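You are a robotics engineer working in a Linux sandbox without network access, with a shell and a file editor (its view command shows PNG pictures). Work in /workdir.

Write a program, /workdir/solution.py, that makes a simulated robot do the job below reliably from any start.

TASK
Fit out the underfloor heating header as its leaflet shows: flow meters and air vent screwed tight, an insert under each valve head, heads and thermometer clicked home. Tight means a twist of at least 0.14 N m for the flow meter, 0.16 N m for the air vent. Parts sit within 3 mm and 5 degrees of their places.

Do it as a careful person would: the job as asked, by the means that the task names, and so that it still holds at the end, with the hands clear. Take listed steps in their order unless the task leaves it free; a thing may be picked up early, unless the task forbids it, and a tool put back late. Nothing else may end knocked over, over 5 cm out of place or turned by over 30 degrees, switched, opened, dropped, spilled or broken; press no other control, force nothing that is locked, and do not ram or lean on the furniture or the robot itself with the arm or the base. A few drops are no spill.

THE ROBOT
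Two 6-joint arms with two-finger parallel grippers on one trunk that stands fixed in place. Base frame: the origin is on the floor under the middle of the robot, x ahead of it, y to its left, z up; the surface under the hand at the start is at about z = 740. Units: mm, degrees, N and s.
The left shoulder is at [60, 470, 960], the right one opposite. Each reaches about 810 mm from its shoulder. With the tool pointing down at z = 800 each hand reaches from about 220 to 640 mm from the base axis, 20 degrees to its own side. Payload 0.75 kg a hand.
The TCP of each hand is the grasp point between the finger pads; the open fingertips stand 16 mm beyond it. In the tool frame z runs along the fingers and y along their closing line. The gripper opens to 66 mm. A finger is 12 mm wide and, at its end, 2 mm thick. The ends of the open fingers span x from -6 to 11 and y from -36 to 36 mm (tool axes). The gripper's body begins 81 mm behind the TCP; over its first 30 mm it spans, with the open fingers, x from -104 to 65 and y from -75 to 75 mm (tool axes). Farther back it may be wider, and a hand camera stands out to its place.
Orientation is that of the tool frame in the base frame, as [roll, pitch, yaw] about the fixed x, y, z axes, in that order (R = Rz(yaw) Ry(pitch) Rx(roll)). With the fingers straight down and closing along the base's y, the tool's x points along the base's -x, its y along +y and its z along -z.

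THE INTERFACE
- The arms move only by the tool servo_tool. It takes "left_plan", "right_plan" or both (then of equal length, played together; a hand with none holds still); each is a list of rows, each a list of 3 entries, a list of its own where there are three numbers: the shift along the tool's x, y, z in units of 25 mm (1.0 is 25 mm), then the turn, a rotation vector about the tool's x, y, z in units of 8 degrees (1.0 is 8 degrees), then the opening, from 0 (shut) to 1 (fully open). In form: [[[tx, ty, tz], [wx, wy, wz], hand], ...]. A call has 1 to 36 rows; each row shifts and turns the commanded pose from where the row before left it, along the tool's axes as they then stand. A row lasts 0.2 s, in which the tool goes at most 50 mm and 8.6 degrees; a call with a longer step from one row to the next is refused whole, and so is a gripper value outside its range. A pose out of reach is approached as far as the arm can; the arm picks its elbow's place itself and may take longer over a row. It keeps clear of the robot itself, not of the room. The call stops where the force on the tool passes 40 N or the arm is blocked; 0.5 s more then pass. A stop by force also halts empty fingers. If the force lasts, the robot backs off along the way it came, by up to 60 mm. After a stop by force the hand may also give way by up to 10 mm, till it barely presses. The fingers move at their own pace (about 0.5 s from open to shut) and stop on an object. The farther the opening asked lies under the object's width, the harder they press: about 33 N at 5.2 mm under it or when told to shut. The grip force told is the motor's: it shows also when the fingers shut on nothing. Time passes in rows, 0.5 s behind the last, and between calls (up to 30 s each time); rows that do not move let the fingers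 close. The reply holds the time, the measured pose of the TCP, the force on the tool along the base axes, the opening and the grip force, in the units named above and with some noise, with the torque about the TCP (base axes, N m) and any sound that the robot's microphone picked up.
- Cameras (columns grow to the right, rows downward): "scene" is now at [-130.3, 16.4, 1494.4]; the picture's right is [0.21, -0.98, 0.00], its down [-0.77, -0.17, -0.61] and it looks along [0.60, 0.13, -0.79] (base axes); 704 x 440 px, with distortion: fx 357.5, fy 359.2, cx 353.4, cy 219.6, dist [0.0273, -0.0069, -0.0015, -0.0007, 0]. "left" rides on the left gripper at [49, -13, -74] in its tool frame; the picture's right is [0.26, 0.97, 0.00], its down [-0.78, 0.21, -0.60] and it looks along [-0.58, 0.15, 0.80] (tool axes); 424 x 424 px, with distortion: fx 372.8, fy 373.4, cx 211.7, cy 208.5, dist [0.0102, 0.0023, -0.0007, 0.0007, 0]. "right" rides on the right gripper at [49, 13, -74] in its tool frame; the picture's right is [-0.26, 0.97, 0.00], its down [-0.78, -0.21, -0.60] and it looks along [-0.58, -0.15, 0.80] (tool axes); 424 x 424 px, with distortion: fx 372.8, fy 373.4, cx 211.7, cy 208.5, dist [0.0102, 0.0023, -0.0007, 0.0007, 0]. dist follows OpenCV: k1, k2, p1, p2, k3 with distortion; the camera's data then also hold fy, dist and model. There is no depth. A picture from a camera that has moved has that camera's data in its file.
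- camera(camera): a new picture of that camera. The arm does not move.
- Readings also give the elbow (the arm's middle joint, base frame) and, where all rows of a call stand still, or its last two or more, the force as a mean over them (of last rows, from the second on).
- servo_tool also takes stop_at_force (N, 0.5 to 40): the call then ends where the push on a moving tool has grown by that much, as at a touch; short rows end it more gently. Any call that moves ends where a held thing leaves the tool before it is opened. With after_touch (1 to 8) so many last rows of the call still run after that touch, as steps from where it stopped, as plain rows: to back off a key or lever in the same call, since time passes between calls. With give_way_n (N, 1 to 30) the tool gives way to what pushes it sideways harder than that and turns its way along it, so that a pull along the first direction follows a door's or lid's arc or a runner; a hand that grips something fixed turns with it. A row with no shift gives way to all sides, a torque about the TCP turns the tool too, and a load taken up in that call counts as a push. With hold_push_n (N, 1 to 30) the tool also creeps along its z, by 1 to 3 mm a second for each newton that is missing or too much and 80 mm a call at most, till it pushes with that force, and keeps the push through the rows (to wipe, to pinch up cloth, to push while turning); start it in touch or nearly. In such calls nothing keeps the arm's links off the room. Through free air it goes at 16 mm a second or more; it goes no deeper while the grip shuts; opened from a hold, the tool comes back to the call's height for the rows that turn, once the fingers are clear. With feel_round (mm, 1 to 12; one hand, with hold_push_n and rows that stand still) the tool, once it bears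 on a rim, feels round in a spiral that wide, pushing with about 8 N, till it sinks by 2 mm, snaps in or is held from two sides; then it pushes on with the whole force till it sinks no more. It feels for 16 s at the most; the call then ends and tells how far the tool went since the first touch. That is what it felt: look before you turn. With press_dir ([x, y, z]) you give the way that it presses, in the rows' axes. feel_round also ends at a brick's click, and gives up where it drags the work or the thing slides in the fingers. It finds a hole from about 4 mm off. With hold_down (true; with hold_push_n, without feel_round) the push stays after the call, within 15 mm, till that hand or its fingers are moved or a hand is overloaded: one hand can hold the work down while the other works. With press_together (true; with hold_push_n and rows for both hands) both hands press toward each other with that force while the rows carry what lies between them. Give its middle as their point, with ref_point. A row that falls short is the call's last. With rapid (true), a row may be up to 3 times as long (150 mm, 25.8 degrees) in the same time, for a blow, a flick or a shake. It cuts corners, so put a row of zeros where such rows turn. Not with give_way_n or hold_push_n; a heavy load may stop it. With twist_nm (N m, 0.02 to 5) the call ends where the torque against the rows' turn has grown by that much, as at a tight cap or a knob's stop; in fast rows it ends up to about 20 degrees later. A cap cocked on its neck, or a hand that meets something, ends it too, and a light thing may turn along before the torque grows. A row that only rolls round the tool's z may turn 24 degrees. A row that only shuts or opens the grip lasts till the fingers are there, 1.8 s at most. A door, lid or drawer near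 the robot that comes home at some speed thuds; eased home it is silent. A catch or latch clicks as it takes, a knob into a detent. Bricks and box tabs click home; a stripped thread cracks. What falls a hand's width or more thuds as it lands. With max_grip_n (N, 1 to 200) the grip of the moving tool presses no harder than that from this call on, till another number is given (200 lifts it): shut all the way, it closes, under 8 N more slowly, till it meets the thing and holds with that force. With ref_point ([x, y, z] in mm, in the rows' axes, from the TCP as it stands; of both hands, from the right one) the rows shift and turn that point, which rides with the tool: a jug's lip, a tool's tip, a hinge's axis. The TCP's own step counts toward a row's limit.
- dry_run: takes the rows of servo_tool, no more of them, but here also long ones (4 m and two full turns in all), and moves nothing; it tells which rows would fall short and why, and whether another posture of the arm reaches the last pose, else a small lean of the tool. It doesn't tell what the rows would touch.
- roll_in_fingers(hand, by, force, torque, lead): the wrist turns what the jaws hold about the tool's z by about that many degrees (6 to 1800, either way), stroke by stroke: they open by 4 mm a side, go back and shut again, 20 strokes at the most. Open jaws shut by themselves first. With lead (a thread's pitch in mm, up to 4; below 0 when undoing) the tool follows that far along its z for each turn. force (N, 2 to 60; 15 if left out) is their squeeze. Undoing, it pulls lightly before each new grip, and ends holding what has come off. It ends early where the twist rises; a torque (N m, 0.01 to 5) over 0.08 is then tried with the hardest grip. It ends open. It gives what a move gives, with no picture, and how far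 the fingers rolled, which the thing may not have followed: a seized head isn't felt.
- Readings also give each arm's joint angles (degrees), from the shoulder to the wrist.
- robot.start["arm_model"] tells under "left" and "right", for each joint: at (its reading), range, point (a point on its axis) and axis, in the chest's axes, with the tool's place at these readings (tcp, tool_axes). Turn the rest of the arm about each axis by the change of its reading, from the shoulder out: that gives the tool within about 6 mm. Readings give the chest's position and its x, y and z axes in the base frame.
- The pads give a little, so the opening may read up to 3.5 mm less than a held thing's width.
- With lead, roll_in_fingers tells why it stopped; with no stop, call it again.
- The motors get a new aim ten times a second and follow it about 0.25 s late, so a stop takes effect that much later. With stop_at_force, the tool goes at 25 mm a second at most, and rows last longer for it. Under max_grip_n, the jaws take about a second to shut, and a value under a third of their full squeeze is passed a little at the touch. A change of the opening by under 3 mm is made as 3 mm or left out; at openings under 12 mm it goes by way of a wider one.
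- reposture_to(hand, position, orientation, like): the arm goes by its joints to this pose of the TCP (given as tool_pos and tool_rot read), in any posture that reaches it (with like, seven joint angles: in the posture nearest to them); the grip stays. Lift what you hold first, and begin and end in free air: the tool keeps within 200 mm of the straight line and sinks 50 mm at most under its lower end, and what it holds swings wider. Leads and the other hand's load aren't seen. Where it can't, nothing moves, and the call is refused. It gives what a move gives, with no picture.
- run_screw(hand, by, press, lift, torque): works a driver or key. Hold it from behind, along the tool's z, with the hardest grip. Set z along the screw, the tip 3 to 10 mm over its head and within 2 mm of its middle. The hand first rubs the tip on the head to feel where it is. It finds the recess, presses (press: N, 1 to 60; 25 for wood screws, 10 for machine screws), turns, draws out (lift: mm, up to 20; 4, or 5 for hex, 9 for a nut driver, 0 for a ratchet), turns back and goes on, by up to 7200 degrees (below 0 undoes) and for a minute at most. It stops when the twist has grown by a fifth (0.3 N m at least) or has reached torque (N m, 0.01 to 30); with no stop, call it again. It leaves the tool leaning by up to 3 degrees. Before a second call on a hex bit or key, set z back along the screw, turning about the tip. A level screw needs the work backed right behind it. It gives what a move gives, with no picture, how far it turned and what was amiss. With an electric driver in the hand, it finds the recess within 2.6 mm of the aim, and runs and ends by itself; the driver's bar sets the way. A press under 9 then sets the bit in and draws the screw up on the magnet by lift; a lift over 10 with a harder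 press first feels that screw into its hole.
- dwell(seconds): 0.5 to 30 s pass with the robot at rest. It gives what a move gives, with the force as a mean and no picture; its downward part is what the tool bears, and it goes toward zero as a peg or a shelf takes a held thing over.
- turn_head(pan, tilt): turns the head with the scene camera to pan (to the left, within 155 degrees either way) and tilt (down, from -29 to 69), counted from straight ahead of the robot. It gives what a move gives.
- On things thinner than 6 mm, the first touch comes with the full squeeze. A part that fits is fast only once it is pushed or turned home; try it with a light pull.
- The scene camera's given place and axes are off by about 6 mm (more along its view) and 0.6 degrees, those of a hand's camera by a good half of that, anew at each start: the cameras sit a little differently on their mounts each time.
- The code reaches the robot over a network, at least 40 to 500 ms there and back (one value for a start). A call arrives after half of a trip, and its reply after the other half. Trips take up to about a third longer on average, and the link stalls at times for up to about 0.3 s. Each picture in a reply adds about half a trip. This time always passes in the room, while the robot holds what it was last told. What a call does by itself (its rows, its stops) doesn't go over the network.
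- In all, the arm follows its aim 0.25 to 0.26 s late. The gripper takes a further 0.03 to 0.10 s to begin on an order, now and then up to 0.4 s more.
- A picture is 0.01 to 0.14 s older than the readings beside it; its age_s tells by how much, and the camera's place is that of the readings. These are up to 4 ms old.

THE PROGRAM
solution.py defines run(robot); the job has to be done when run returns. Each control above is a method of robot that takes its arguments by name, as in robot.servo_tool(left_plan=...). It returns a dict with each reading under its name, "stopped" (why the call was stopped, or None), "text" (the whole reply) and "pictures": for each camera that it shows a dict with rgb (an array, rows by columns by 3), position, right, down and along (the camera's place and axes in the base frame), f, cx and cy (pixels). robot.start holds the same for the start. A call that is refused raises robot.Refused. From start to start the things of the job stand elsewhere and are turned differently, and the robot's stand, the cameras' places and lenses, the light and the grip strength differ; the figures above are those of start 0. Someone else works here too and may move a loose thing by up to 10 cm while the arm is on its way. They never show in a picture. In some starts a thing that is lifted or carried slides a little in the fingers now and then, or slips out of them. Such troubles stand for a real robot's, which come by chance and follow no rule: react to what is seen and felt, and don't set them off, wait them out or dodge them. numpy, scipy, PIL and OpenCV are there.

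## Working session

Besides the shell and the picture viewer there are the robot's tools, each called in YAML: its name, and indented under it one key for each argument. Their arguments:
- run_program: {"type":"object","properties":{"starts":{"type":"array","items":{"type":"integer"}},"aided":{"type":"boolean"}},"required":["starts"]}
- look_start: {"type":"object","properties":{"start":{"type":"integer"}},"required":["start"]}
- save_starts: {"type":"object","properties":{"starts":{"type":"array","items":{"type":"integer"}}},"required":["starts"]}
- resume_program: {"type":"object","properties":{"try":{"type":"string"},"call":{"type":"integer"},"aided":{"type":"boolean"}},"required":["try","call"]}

Start 0 reads:
t: 0.0
left_tool_pos: [379.7, 174.9, 985.5]
left_tool_rot: [179.6, -0.5, 179.9]
left_ft_force: [-0.3, -1.0, 1.0]
left_wrist_torque: [0.01, -0.02, 0.03]
left_grip_width: 65.9
left_gripper_force: 0.1
left_joint angles: [42.7, 16.3, 0.0, 82.5, 0.1, 81.9, 42.6]
left_elbow: [164.0, 374.2, 1231.1]
right_tool_pos: [342.5, -90.0, 1018.2]
right_tool_rot: [-179.3, -0.4, -180.0]
right_ft_force: [-0.9, -0.2, -0.3]
right_wrist_torque: [0.03, -0.02, -0.04]
right_grip_width: 65.9
right_gripper_force: 0.0
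right_joint angles: [53.4, 24.0, 0.0, 64.4, 0.0, 92.4, 53.3]
right_elbow: [165.0, -328.0, 1210.0]
chest position: [0.2, 0.1, 960.0]
chest axes: [[1.0, 0.0, 0.0], [0.0, 1.0, 0.0], [0.0, 0.0, 1.0]]
head pan, tilt: [12.1, 52.3]
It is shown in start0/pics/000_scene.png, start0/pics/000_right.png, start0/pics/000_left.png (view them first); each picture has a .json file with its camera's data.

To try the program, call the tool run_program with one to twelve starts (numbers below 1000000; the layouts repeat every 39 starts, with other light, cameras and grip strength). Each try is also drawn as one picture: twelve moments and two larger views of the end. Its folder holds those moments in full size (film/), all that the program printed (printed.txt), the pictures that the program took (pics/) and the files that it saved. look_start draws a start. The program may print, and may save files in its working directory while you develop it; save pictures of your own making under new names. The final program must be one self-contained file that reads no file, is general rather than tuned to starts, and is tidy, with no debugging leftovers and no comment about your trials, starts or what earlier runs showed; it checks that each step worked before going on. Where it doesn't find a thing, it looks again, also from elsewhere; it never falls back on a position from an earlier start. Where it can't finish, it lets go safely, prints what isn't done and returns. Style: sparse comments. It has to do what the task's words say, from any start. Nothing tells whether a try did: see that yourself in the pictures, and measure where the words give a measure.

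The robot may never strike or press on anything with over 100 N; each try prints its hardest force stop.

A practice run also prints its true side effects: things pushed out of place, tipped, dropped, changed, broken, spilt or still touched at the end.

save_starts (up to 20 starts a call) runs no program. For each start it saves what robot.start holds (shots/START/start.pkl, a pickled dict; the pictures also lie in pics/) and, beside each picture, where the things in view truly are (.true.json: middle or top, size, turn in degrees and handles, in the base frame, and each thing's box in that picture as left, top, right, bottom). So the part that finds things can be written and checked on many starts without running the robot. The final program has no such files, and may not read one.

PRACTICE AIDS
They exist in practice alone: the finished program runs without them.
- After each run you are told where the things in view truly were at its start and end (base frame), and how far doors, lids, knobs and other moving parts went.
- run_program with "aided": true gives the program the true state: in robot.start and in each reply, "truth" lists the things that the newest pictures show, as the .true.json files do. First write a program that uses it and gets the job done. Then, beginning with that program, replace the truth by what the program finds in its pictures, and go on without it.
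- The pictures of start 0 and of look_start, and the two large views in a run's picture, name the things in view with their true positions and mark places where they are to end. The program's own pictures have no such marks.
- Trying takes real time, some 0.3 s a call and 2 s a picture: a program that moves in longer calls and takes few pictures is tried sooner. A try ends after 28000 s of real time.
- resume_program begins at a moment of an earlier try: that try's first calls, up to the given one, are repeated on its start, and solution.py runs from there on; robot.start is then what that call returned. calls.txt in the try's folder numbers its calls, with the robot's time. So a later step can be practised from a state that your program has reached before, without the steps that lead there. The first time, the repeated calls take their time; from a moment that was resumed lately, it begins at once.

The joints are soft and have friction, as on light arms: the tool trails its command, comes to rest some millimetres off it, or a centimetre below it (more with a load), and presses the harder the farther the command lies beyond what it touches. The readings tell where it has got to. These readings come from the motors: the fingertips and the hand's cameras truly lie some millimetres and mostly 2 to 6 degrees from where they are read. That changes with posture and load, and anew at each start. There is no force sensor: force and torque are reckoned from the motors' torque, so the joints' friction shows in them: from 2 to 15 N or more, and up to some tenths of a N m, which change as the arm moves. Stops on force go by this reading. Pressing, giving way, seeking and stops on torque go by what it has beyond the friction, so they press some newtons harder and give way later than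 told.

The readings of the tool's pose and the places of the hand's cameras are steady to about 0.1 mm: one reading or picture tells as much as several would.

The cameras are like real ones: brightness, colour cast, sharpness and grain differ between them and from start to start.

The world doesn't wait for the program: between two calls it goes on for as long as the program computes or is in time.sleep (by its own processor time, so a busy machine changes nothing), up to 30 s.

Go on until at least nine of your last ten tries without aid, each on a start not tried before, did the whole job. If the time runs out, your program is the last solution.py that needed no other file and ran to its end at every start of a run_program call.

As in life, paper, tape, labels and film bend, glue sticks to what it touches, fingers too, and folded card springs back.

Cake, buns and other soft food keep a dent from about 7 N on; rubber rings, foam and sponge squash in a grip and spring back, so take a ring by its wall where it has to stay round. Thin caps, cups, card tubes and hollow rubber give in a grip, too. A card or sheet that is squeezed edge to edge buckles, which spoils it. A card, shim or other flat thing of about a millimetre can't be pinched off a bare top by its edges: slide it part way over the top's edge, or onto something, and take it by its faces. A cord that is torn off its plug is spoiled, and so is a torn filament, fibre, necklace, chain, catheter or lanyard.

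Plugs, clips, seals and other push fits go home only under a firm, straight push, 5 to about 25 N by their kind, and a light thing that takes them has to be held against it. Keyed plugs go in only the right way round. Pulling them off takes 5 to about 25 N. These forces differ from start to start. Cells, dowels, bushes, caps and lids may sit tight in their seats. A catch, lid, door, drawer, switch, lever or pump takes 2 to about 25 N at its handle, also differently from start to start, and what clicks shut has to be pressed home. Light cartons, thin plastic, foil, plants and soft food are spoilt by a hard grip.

```bash
cd /workdir; ls -laR . | head -50; nproc; free -g; python3 -c "import cv2, scipy, numpy; print(cv2.__version__, scipy.__version__, numpy.__version__)"
```

```text
.:
total 16
drwxr-xr-x  4 agent agent 4096 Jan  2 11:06 .
drwxr-xr-x 22 root  root  4096 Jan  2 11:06 ..
drwxr-xr-x  2 agent agent 4096 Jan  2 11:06 pics
drwxr-xr-x  3 agent agent 4096 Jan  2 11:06 start0

./pics:
total 8
drwxr-xr-x 2 agent agent 4096 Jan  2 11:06 .
drwxr-xr-x 4 agent agent 4096 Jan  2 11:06 ..

./start0:
total 12
drwxr-xr-x 3 agent agent 4096 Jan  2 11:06 .
drwxr-xr-x 4 agent agent 4096 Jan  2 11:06 ..
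drwxr-xr-x 2 agent agent 4096 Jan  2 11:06 pics

./start0/pics:
total 1064
drwxr-xr-x 2 agent agent   4096 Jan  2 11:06 .
drwxr-xr-x 3 agent agent   4096 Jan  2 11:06 ..
-rw-r--r-- 1 agent agent    273 Jan  1  1970 000_left.json
-rw-r--r-- 1 agent agent 278736 Jan  1  1970 000_left.png
-rw-r--r-- 1 agent agent    275 Jan  1  1970 000_right.json
-rw-r--r-- 1 agent agent 283921 Jan  1  1970 000_right.png
-rw-r--r-- 1 agent agent    274 Jan  1  1970 000_scene.json
-rw-r--r-- 1 agent agent 499034 Jan  1  1970 000_scene.png
2
               total        used        free      shared  buff/cache   available
Mem:               3           0           3           0           0           3
Swap:              0           0           0
4.12.0 1.16.1 2.3.5
```

View /workdir/start0/pics/000_scene.png

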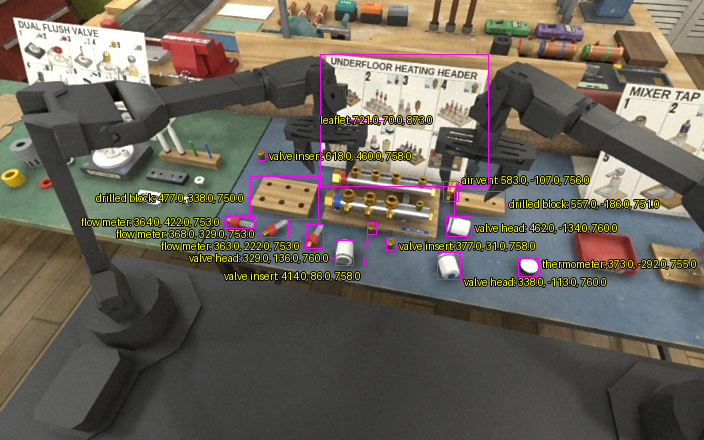

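View /workdir/start0/pics/000_right.png

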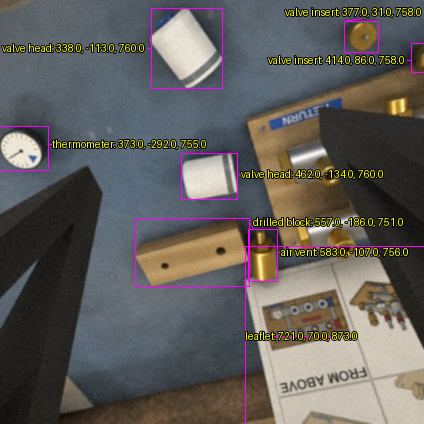

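View /workdir/start0/pics/000_left.png

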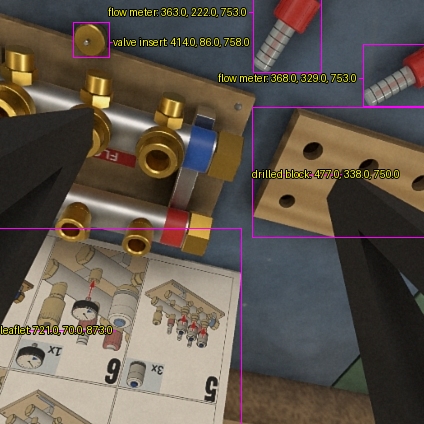

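save_starts:
  starts: [0,1,2,3,4,5,6,7,8,9,10,11,12,13,14,15,16,17,18,19]

```text
shots/0: start.pkl, pics/000_scene.true.json, pics/000_right.true.json, pics/000_left.true.json
shots/1: start.pkl, pics/000_scene.true.json, pics/000_right.true.json, pics/000_left.true.json
shots/2: start.pkl, pics/000_scene.true.json, pics/000_right.true.json, pics/000_left.true.json
shots/3: start.pkl, pics/000_scene.true.json, pics/000_right.true.json, pics/000_left.true.json
shots/4: start.pkl, pics/000_scene.true.json, pics/000_right.true.json, pics/000_left.true.json
shots/5: start.pkl, pics/000_scene.true.json, pics/000_right.true.json, pics/000_left.true.json
shots/6: start.pkl, pics/000_scene.true.json, pics/000_right.true.json, pics/000_left.true.json
shots/7: start.pkl, pics/000_scene.true.json, pics/000_right.true.json, pics/000_left.true.json
shots/8: start.pkl, pics/000_scene.true.json, pics/000_right.true.json, pics/000_left.true.json
shots/9: start.pkl, pics/000_scene.true.json, pics/000_right.true.json, pics/000_left.true.json
shots/10: start.pkl, pics/000_scene.true.json, pics/000_right.true.json, pics/000_left.true.json
shots/11: start.pkl, pics/000_scene.true.json, pics/000_right.true.json, pics/000_left.true.json
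shots/12: start.pkl, pics/000_scene.true.json, pics/000_right.true.json, pics/000_left.true.json
shots/13: start.pkl, pics/000_scene.true.json, pics/000_right.true.json, pics/000_left.true.json
shots/14: start.pkl, pics/000_scene.true.json, pics/000_right.true.json, pics/000_left.true.json
shots/15: start.pkl, pics/000_scene.true.json, pics/000_right.true.json, pics/000_left.true.json
shots/16: start.pkl, pics/000_scene.true.json, pics/000_right.true.json, pics/000_left.true.json
shots/17: start.pkl, pics/000_scene.true.json, pics/000_right.true.json, pics/000_left.true.json
shots/18: start.pkl, pics/000_scene.true.json, pics/000_right.true.json, pics/000_left.true.json
shots/19: start.pkl, pics/000_scene.true.json, pics/000_right.true.json, pics/000_left.true.json
```

```bash
cd /workdir; cat start0/pics/*.json; ls -R shots | head -40
```

```text
{"position": [332.1, 163.2, 1059.9], "right": [-0.2544, 0.967, 0.0095], "down": [0.7811, 0.1997, 0.5917], "along": [0.5703, 0.1579, -0.8061], "f": 372.8, "cx": 211.7, "cy": 208.5, "fy": 373.4, "dist": [0.0102, 0.0023, -0.0007, 0.0007, 0], "model": "radial", "age_s": 0.099}{"position": [294.6, -76.3, 1091.7], "right": [0.256, 0.9665, -0.0136], "down": [0.7802, -0.1983, 0.5932], "along": [0.5706, -0.1625, -0.8049], "f": 372.8, "cx": 211.7, "cy": 208.5, "fy": 373.4, "dist": [0.0102, 0.0023, -0.0007, 0.0007, 0], "model": "radial", "age_s": 0.104}{"position": [-130.3, 16.4, 1494.4], "right": [0.2098, -0.9778, 0.0], "down": [-0.7736, -0.166, -0.6116], "along": [0.598, 0.1283, -0.7912], "f": 357.5, "cx": 353.4, "cy": 219.6, "fy": 359.2, "dist": [0.0273, -0.0069, -0.0015, -0.0007, 0], "model": "radial", "age_s": 0.125}shots:
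0
1
10
11
12
13
14
15
16
17
18
19
2
3
4
5
6
7
8
9

shots/0:
pics
start.pkl

shots/0/pics:
000_left.json
000_left.png
000_left.true.json
000_right.json
000_right.png
000_right.true.json
000_scene.json
000_scene.png
000_scene.true.json

shots/1:
pics
start.pkl
```

```bash
cd /workdir; python3 -c "
import json
for c in ['scene','left','right']:
    d=json.load(open(f'shots/0/pics/000_{c}.true.json'))
    print(c)
    if isinstance(d,list):
        for t in d: print(t)
    else:
        print(d)
import pickle
s=pickle.load(open('shots/0/start.pkl','rb'))
for k,v in s.items():
    if k=='pictures':
        for c,p in v.items(): print(c,{a:(b if a!='rgb' else b.shape) for a,b in p.items()})
    else: print(k,repr(v))
"
```

```text
scene
{'time_s': 0.0, 'things': [{'name': 'valve insert', 'centre': [618.0, 460.0, 758.0], 'size': [22.0, 22.0, 36.0], 'yaw': -131.0, 'tilt': 0, 'foot_top_z': [740.0, 776.0], 'box': [257, 149, 265, 160]}, {'name': 'valve insert', 'centre': [414.0, 86.0, 758.0], 'size': [22.0, 22.0, 36.0], 'yaw': 119.0, 'tilt': 0, 'foot_top_z': [740.0, 776.0], 'box': [367, 222, 376, 234]}, {'name': 'valve insert', 'centre': [377.0, 31.0, 758.0], 'size': [22.0, 22.0, 36.0], 'yaw': -17.0, 'tilt': 0, 'foot_top_z': [740.0, 776.0], 'box': [386, 237, 395, 250]}, {'name': 'flow meter', 'centre': [363.0, 222.0, 753.0], 'size': [26.0, 26.0, 72.0], 'yaw': -13.0, 'tilt': 90, 'foot_top_z': [740.0, 766.0], 'box': [306, 224, 323, 248]}, {'name': 'valve head', 'centre': [462.0, -134.0, 760.0], 'size': [40.0, 40.0, 54.0], 'yaw': 82.0, 'tilt': 89, 'foot_top_z': [740.0, 780.0], 'box': [446, 216, 471, 236]}, {'name': 'flow meter', 'centre': [368.0, 329.0, 753.0], 'size': [26.0, 26.0, 72.0], 'yaw': -38.0, 'tilt': 90, 'foot_top_z': [740.0, 766.0], 'box': [261, 219, 288, 237]}, {'name':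 'valve head', 'centre': [329.0, 136.0, 760.0], 'size': [40.0, 40.0, 54.0], 'yaw': -174.0, 'tilt': 89, 'foot_top_z': [740.0, 780.0], 'box': [335, 240, 353, 265]}, {'name': 'flow meter', 'centre': [364.0, 422.0, 753.0], 'size': [26.0, 26.0, 72.0], 'yaw': -91.0, 'tilt': 90, 'foot_top_z': [740.0, 766.0], 'box': [226, 216, 254, 228]}, {'name': 'valve head', 'centre': [338.0, -113.0, 760.0], 'size': [40.0, 40.0, 54.0], 'yaw': 18.0, 'tilt': 89, 'foot_top_z': [740.0, 780.0], 'box': [437, 252, 460, 279]}, {'name': 'air vent', 'centre': [583.0, -107.0, 756.0], 'size': [32.0, 32.0, 71.0], 'yaw': -100.0, 'tilt': 90, 'foot_top_z': [733.0, 778.0], 'box': [443, 181, 458, 201]}, {'name': 'thermometer', 'centre': [373.0, -292.0, 755.0], 'size': [40.0, 40.0, 30.0], 'yaw': 123.0, 'tilt': 0, 'foot_top_z': [740.0, 770.0], 'box': [518, 258, 538, 276]}, {'name': 'drilled block', 'centre': [477.0, 338.0, 750.0], 'size': [160.0, 110.0, 20.0], 'yaw': -90.0, 'tilt': 0, 'foot_top_z': [740.0, 759.0], 'box': [250, 176, 318, 219]}, {'name': 'drilled block', 'centre': [557.0, -186.0, 751.0], 'size': [125.0, 50.0, 22.0], 'yaw': -90.0, 'tilt': 0, 'foot_top_z': [740.0, 761.0], 'box': [454, 191, 505, 217]}, {'name': 'leaflet', 'centre': [721.0, 70.0, 873.0], 'size': [420.0, 193.0, 265.0], 'yaw': -90.0, 'tilt': 0, 'foot_top_z': [740.0, 1005.0], 'box': [320, 54, 488, 186]}]}
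left
{'time_s': 0.0, 'things': [{'name': 'valve insert', 'centre': [618.0, 460.0, 758.0], 'size': [22.0, 22.0, 36.0], 'yaw': -131.0, 'tilt': 0, 'foot_top_z': [740.0, 776.0]}, {'name': 'valve insert', 'centre': [414.0, 86.0, 758.0], 'size': [22.0, 22.0, 36.0], 'yaw': 119.0, 'tilt': 0, 'foot_top_z': [740.0, 776.0], 'box': [73, 22, 109, 57]}, {'name': 'valve insert', 'centre': [377.0, 31.0, 758.0], 'size': [22.0, 22.0, 36.0], 'yaw': -17.0, 'tilt': 0, 'foot_top_z': [740.0, 776.0]}, {'name': 'flow meter', 'centre': [363.0, 222.0, 753.0], 'size': [26.0, 26.0, 72.0], 'yaw': -13.0, 'tilt': 90, 'foot_top_z': [740.0, 766.0], 'box': [253, -10, 321, 72]}, {'name': 'valve head', 'centre': [462.0, -134.0, 760.0], 'size': [40.0, 40.0, 54.0], 'yaw': 82.0, 'tilt': 89, 'foot_top_z': [740.0, 780.0]}, {'name': 'flow meter', 'centre': [368.0, 329.0, 753.0], 'size': [26.0, 26.0, 72.0], 'yaw': -38.0, 'tilt': 90, 'foot_top_z': [740.0, 766.0], 'box': [363, 44, 430, 106]}, {'name': 'valve head', 'centre': [329.0, 136.0, 760.0], 'size': [40.0, 40.0, 54.0], 'yaw': -174.0, 'tilt': 89, 'foot_top_z': [740.0, 780.0]}, {'name': 'flow meter', 'centre': [364.0, 422.0, 753.0], 'size': [26.0, 26.0, 72.0], 'yaw': -91.0, 'tilt': 90, 'foot_top_z': [740.0, 766.0]}, {'name': 'valve head', 'centre': [338.0, -113.0, 760.0], 'size': [40.0, 40.0, 54.0], 'yaw': 18.0, 'tilt': 89, 'foot_top_z': [740.0, 780.0]}, {'name': 'air vent', 'centre': [583.0, -107.0, 756.0], 'size': [32.0, 32.0, 71.0], 'yaw': -100.0, 'tilt': 90, 'foot_top_z': [733.0, 778.0]}, {'name': 'thermometer', 'centre': [373.0, -292.0, 755.0], 'size': [40.0, 40.0, 30.0], 'yaw': 123.0, 'tilt': 0, 'foot_top_z': [740.0, 770.0]}, {'name': 'drilled block', 'centre': [477.0, 338.0, 750.0], 'size': [160.0, 110.0, 20.0], 'yaw': -90.0, 'tilt': 0, 'foot_top_z': [740.0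, 759.0], 'box': [252, 107, 430, 237]}, {'name': 'drilled block', 'centre': [557.0, -186.0, 751.0], 'size': [125.0, 50.0, 22.0], 'yaw': -90.0, 'tilt': 0, 'foot_top_z': [740.0, 761.0]}, {'name': 'leaflet', 'centre': [721.0, 70.0, 873.0], 'size': [420.0, 193.0, 265.0], 'yaw': -90.0, 'tilt': 0, 'foot_top_z': [740.0, 1005.0], 'box': [-6, 228, 241, 427]}]}
right
{'time_s': 0.0, 'things': [{'name': 'valve insert', 'centre': [618.0, 460.0, 758.0], 'size': [22.0, 22.0, 36.0], 'yaw': -131.0, 'tilt': 0, 'foot_top_z': [740.0, 776.0]}, {'name': 'valve insert', 'centre': [414.0, 86.0, 758.0], 'size': [22.0, 22.0, 36.0], 'yaw': 119.0, 'tilt': 0, 'foot_top_z': [740.0, 776.0], 'box': [411, 43, 430, 72]}, {'name': 'valve insert', 'centre': [377.0, 31.0, 758.0], 'size': [22.0, 22.0, 36.0], 'yaw': -17.0, 'tilt': 0, 'foot_top_z': [740.0, 776.0], 'box': [344, 21, 378, 52]}, {'name': 'flow meter', 'centre': [363.0, 222.0, 753.0], 'size': [26.0, 26.0, 72.0], 'yaw': -13.0, 'tilt': 90, 'foot_top_z': [740.0, 766.0]}, {'name': 'valve head', 'centre': [462.0, -134.0, 760.0], 'size': [40.0, 40.0, 54.0], 'yaw': 82.0, 'tilt': 89, 'foot_top_z': [740.0, 780.0], 'box': [181, 153, 237, 199]}, {'name': 'flow meter', 'centre': [368.0, 329.0, 753.0], 'size': [26.0, 26.0, 72.0], 'yaw': -38.0, 'tilt': 90, 'foot_top_z': [740.0, 766.0]}, {'name': 'valve head', 'centre': [329.0, 136.0, 760.0], 'size': [40.0, 40.0, 54.0], 'yaw': -174.0, 'tilt': 89, 'foot_top_z': [740.0, 780.0]}, {'name': 'flow meter', 'centre': [364.0, 422.0, 753.0], 'size': [26.0, 26.0, 72.0], 'yaw': -91.0, 'tilt': 90, 'foot_top_z': [740.0, 766.0]}, {'name': 'valve head', 'centre': [338.0, -113.0, 760.0], 'size': [40.0, 40.0, 54.0], 'yaw': 18.0, 'tilt': 89, 'foot_top_z': [740.0, 780.0], 'box': [151, 8, 222, 88]}, {'name': 'air vent', 'centre': [583.0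, -107.0, 756.0], 'size': [32.0, 32.0, 71.0], 'yaw': -100.0, 'tilt': 90, 'foot_top_z': [733.0, 778.0], 'box': [248, 229, 277, 281]}, {'name': 'thermometer', 'centre': [373.0, -292.0, 755.0], 'size': [40.0, 40.0, 30.0], 'yaw': 123.0, 'tilt': 0, 'foot_top_z': [740.0, 770.0], 'box': [-1, 126, 48, 170]}, {'name': 'drilled block', 'centre': [477.0, 338.0, 750.0], 'size': [160.0, 110.0, 20.0], 'yaw': -90.0, 'tilt': 0, 'foot_top_z': [740.0, 759.0]}, {'name': 'drilled block', 'centre': [557.0, -186.0, 751.0], 'size': [125.0, 50.0, 22.0], 'yaw': -90.0, 'tilt': 0, 'foot_top_z': [740.0, 761.0], 'box': [135, 218, 249, 286]}, {'name': 'leaflet', 'centre': [721.0, 70.0, 873.0], 'size': [420.0, 193.0, 265.0], 'yaw': -90.0, 'tilt': 0, 'foot_top_z': [740.0, 1005.0], 'box': [245, 246, 430, 427]}]}
stopped None
text 't: 0.0\nleft_tool_pos: [379.7, 174.9, 985.5]\nleft_tool_rot: [179.6, -0.5, 179.9]\nleft_ft_force: [-0.3, -1.0, 1.0]\nleft_wrist_torque: [0.01, -0.02, 0.03]\nleft_grip_width: 65.9\nleft_gripper_force: 0.1\nleft_joint angles: [42.7, 16.3, 0.0, 82.5, 0.1, 81.9, 42.6]\nleft_elbow: [164.0, 374.2, 1231.1]\nright_tool_pos: [342.5, -90.0, 1018.2]\nright_tool_rot: [-179.3, -0.4, -180.0]\nright_ft_force: [-0.9, -0.2, -0.3]\nright_wrist_torque: [0.03, -0.02, -0.04]\nright_grip_width: 65.9\nright_gripper_force: 0.0\nright_joint angles: [53.4, 24.0, 0.0, 64.4, 0.0, 92.4, 53.3]\nright_elbow: [165.0, -328.0, 1210.0]\nchest position: [0.2, 0.1, 960.0]\nchest axes: [[1.0, 0.0, 0.0], [0.0, 1.0, 0.0], [0.0, 0.0, 1.0]]\nhead pan, tilt: [12.1, 52.3]'
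t 0.0
left_tool_pos [379.7, 174.9, 985.5]
left_tool_rot [179.6, -0.5, 179.9]
left_ft_force [-0.3, -1.0, 1.0]
left_wrist_torque [0.01, -0.02, 0.03]
left_grip_width 65.9
left_gripper_force 0.1
left_joint angles [42.7, 16.3, 0.0, 82.5, 0.1, 81.9, 42.6]
left_elbow [164.0, 374.2, 1231.1]
right_tool_pos [342.5, -90.0, 1018.2]
right_tool_rot [-179.3, -0.4, -180.0]
right_ft_force [-0.9, -0.2, -0.3]
right_wrist_torque [0.03, -0.02, -0.04]
right_grip_width 65.9
right_gripper_force 0.0
right_joint angles [53.4, 24.0, 0.0, 64.4, 0.0, 92.4, 53.3]
right_elbow [165.0, -328.0, 1210.0]
chest position [0.2, 0.1, 960.0]
chest axes [[1.0, 0.0, 0.0], [0.0, 1.0, 0.0], [0.0, 0.0, 1.0]]
head pan, tilt [12.1, 52.3]
scene {'position': array([-130.3,   16.4, 1494.4]), 'right': array([ 0.2098, -0.9778,  0.    ]), 'down': array([-0.7736, -0.166 , -0.6116]), 'along': array([ 0.598 ,  0.1283, -0.7912]), 'f': 357.5, 'cx': 353.4, 'cy': 219.6, 'fy': 359.2, 'dist': array([ 0.0273, -0.0069, -0.0015, -0.0007,  0.    ]), 'model': 'radial', 'age_s': 0.125, 'rgb': (440, 704, 3)}
right {'position': array([ 294.6,  -76.3, 1091.7]), 'right': array([ 0.256 ,  0.9665, -0.0136]), 'down': array([ 0.7802, -0.1983,  0.5932]), 'along': array([ 0.5706, -0.1625, -0.8049]), 'f': 372.8, 'cx': 211.7, 'cy': 208.5, 'fy': 373.4, 'dist': array([ 0.0102,  0.0023, -0.0007,  0.0007,  0.    ]), 'model': 'radial', 'age_s': 0.104, 'rgb': (424, 424, 3)}
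left {'position': array([ 332.1,  163.2, 1059.9]), 'right': array([-0.2544,  0.967 ,  0.0095]), 'down': array([0.7811, 0.1997, 0.5917]), 'along': array([ 0.5703,  0.1579, -0.8061]), 'f': 372.8, 'cx': 211.7, 'cy': 208.5, 'fy': 373.4, 'dist': array([ 0.0102,  0.0023, -0.0007,  0.0007,  0.    ]), 'model': 'radial', 'age_s': 0.099, 'rgb': (424, 424, 3)}
arm_model {'left': {'at': [42.69, 16.27, 0.0, 82.53, 0.06, 81.92, 42.57], 'range': [[-175.0, 175.0], [-104.0, 70.0], [0.0, 0.0], [2.0, 178.0], [-175.0, 175.0], [-105.0, 126.0], [-175.0, 175.0]], 'point': [[60.0, 470.0, -48.0], [60.0, 470.0, 0.0], [60.0, 470.0, 0.0], [163.8, 374.3, 271.3], [309.1, 240.3, 240.7], [381.7, 173.3, 225.4], [380.7, 174.1, 120.7]], 'axis': [[0.0, 0.0, -1.0], [0.678, 0.735, 0.0], [0.0, 0.0, 0.0], [0.678, 0.735, 0.0], [-0.7264, 0.67, 0.153], [0.6779, 0.7352, -0.001], [0.0099, -0.0077, 0.9999]], 'slides': [False, False, False, False, False, False, False], 'tcp': [379.8, 174.8, 25.7], 'tool_axes': [[-1.0, 0.0011, 0.0091], [0.0011, 1.0, 0.0077], [-0.0091, 0.0077, -0.9999]]}, 'right': {'at': [53.37, 24.01, 0.0, 64.41, -0.01, 92.42, 53.3], 'range': [[-175.0, 175.0], [-104.0, 70.0], [0.0, 0.0], [2.0, 178.0], [-175.0, 175.0], [-105.0, 126.0], [-175.0, 175.0]], 'point': [[60.0, -470.0, -48.1], [60.0, -470.0, 0.0], [60.0, -470.0, 0.0], [165.3, -328.4, 249.8], [284.6, -167.9, 255.3], [344.2, -87.7, 258.1], [343.3, -88.9, 153.3]], 'axis': [[0.0, 0.0, 1.0], [-0.8025, 0.5966, 0.0], [0.0, 0.0, 0.0], [-0.8025, 0.5966, 0.0], [0.5964, 0.8022, 0.0275], [-0.8025, 0.5966, -0.0003], [-0.0085, -0.0119, -0.9999]], 'slides': [False, False, False, False, False, False, False], 'tcp': [342.6, -90.1, 58.3], 'tool_axes': [[-1.0, -0.0005, 0.0078], [-0.0006, 0.9999, -0.0119], [-0.0077, -0.0119, -0.9999]]}}
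```

save_starts:
  starts: [20,21,22,23,24,25,26,27,28,29,30,31,32,33,34,35,36,37,38,39]

```text
shots/20: start.pkl, pics/000_scene.true.json, pics/000_right.true.json, pics/000_left.true.json
shots/21: start.pkl, pics/000_scene.true.json, pics/000_right.true.json, pics/000_left.true.json
shots/22: start.pkl, pics/000_scene.true.json, pics/000_right.true.json, pics/000_left.true.json
shots/23: start.pkl, pics/000_scene.true.json, pics/000_right.true.json, pics/000_left.true.json
shots/24: start.pkl, pics/000_scene.true.json, pics/000_right.true.json, pics/000_left.true.json
shots/25: start.pkl, pics/000_scene.true.json, pics/000_right.true.json, pics/000_left.true.json
shots/26: start.pkl, pics/000_scene.true.json, pics/000_right.true.json, pics/000_left.true.json
shots/27: start.pkl, pics/000_scene.true.json, pics/000_right.true.json, pics/000_left.true.json
shots/28: start.pkl, pics/000_scene.true.json, pics/000_right.true.json, pics/000_left.true.json
shots/29: start.pkl, pics/000_scene.true.json, pics/000_right.true.json, pics/000_left.true.json
shots/30: start.pkl, pics/000_scene.true.json, pics/000_right.true.json, pics/000_left.true.json
shots/31: start.pkl, pics/000_scene.true.json, pics/000_right.true.json, pics/000_left.true.json
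shots/32: start.pkl, pics/000_scene.true.json, pics/000_right.true.json, pics/000_left.true.json
shots/33: start.pkl, pics/000_scene.true.json, pics/000_right.true.json, pics/000_left.true.json
shots/34: start.pkl, pics/000_scene.true.json, pics/000_right.true.json, pics/000_left.true.json
shots/35: start.pkl, pics/000_scene.true.json, pics/000_right.true.json, pics/000_left.true.json
shots/36: start.pkl, pics/000_scene.true.json, pics/000_right.true.json, pics/000_left.true.json
shots/37: start.pkl, pics/000_scene.true.json, pics/000_right.true.json, pics/000_left.true.json
shots/38: start.pkl, pics/000_scene.true.json, pics/000_right.true.json, pics/000_left.true.json
shots/39: start.pkl, pics/000_scene.true.json, pics/000_right.true.json, pics/000_left.true.json
```

```bash
cd /workdir; mkdir -p tmp; cat > tmp/sheet.py <<'E'
import pickle,sys,numpy as np,cv2
def load(i): return pickle.load(open(f'shots/{i}/start.pkl','rb'))
for k in range(0,40,6):
    ims=[]
    for i in range(k,k+6):
        s=load(min(i,39)); im=s['pictures']['scene']['rgb'][30:330,100:640].copy()
        im=cv2.resize(im,None,fx=1.6,fy=1.6,interpolation=cv2.INTER_CUBIC)
        cv2.putText(im,str(i),(5,30),0,1,(255,255,0),2); ims.append(im)
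    sh=np.vstack([np.hstack(ims[j:j+2]) for j in (0,2,4)])
    cv2.imwrite(f'tmp/sheet{k}.png',sh[...,::-1])
E
python3 tmp/sheet.py
```

```text
(no output)
```

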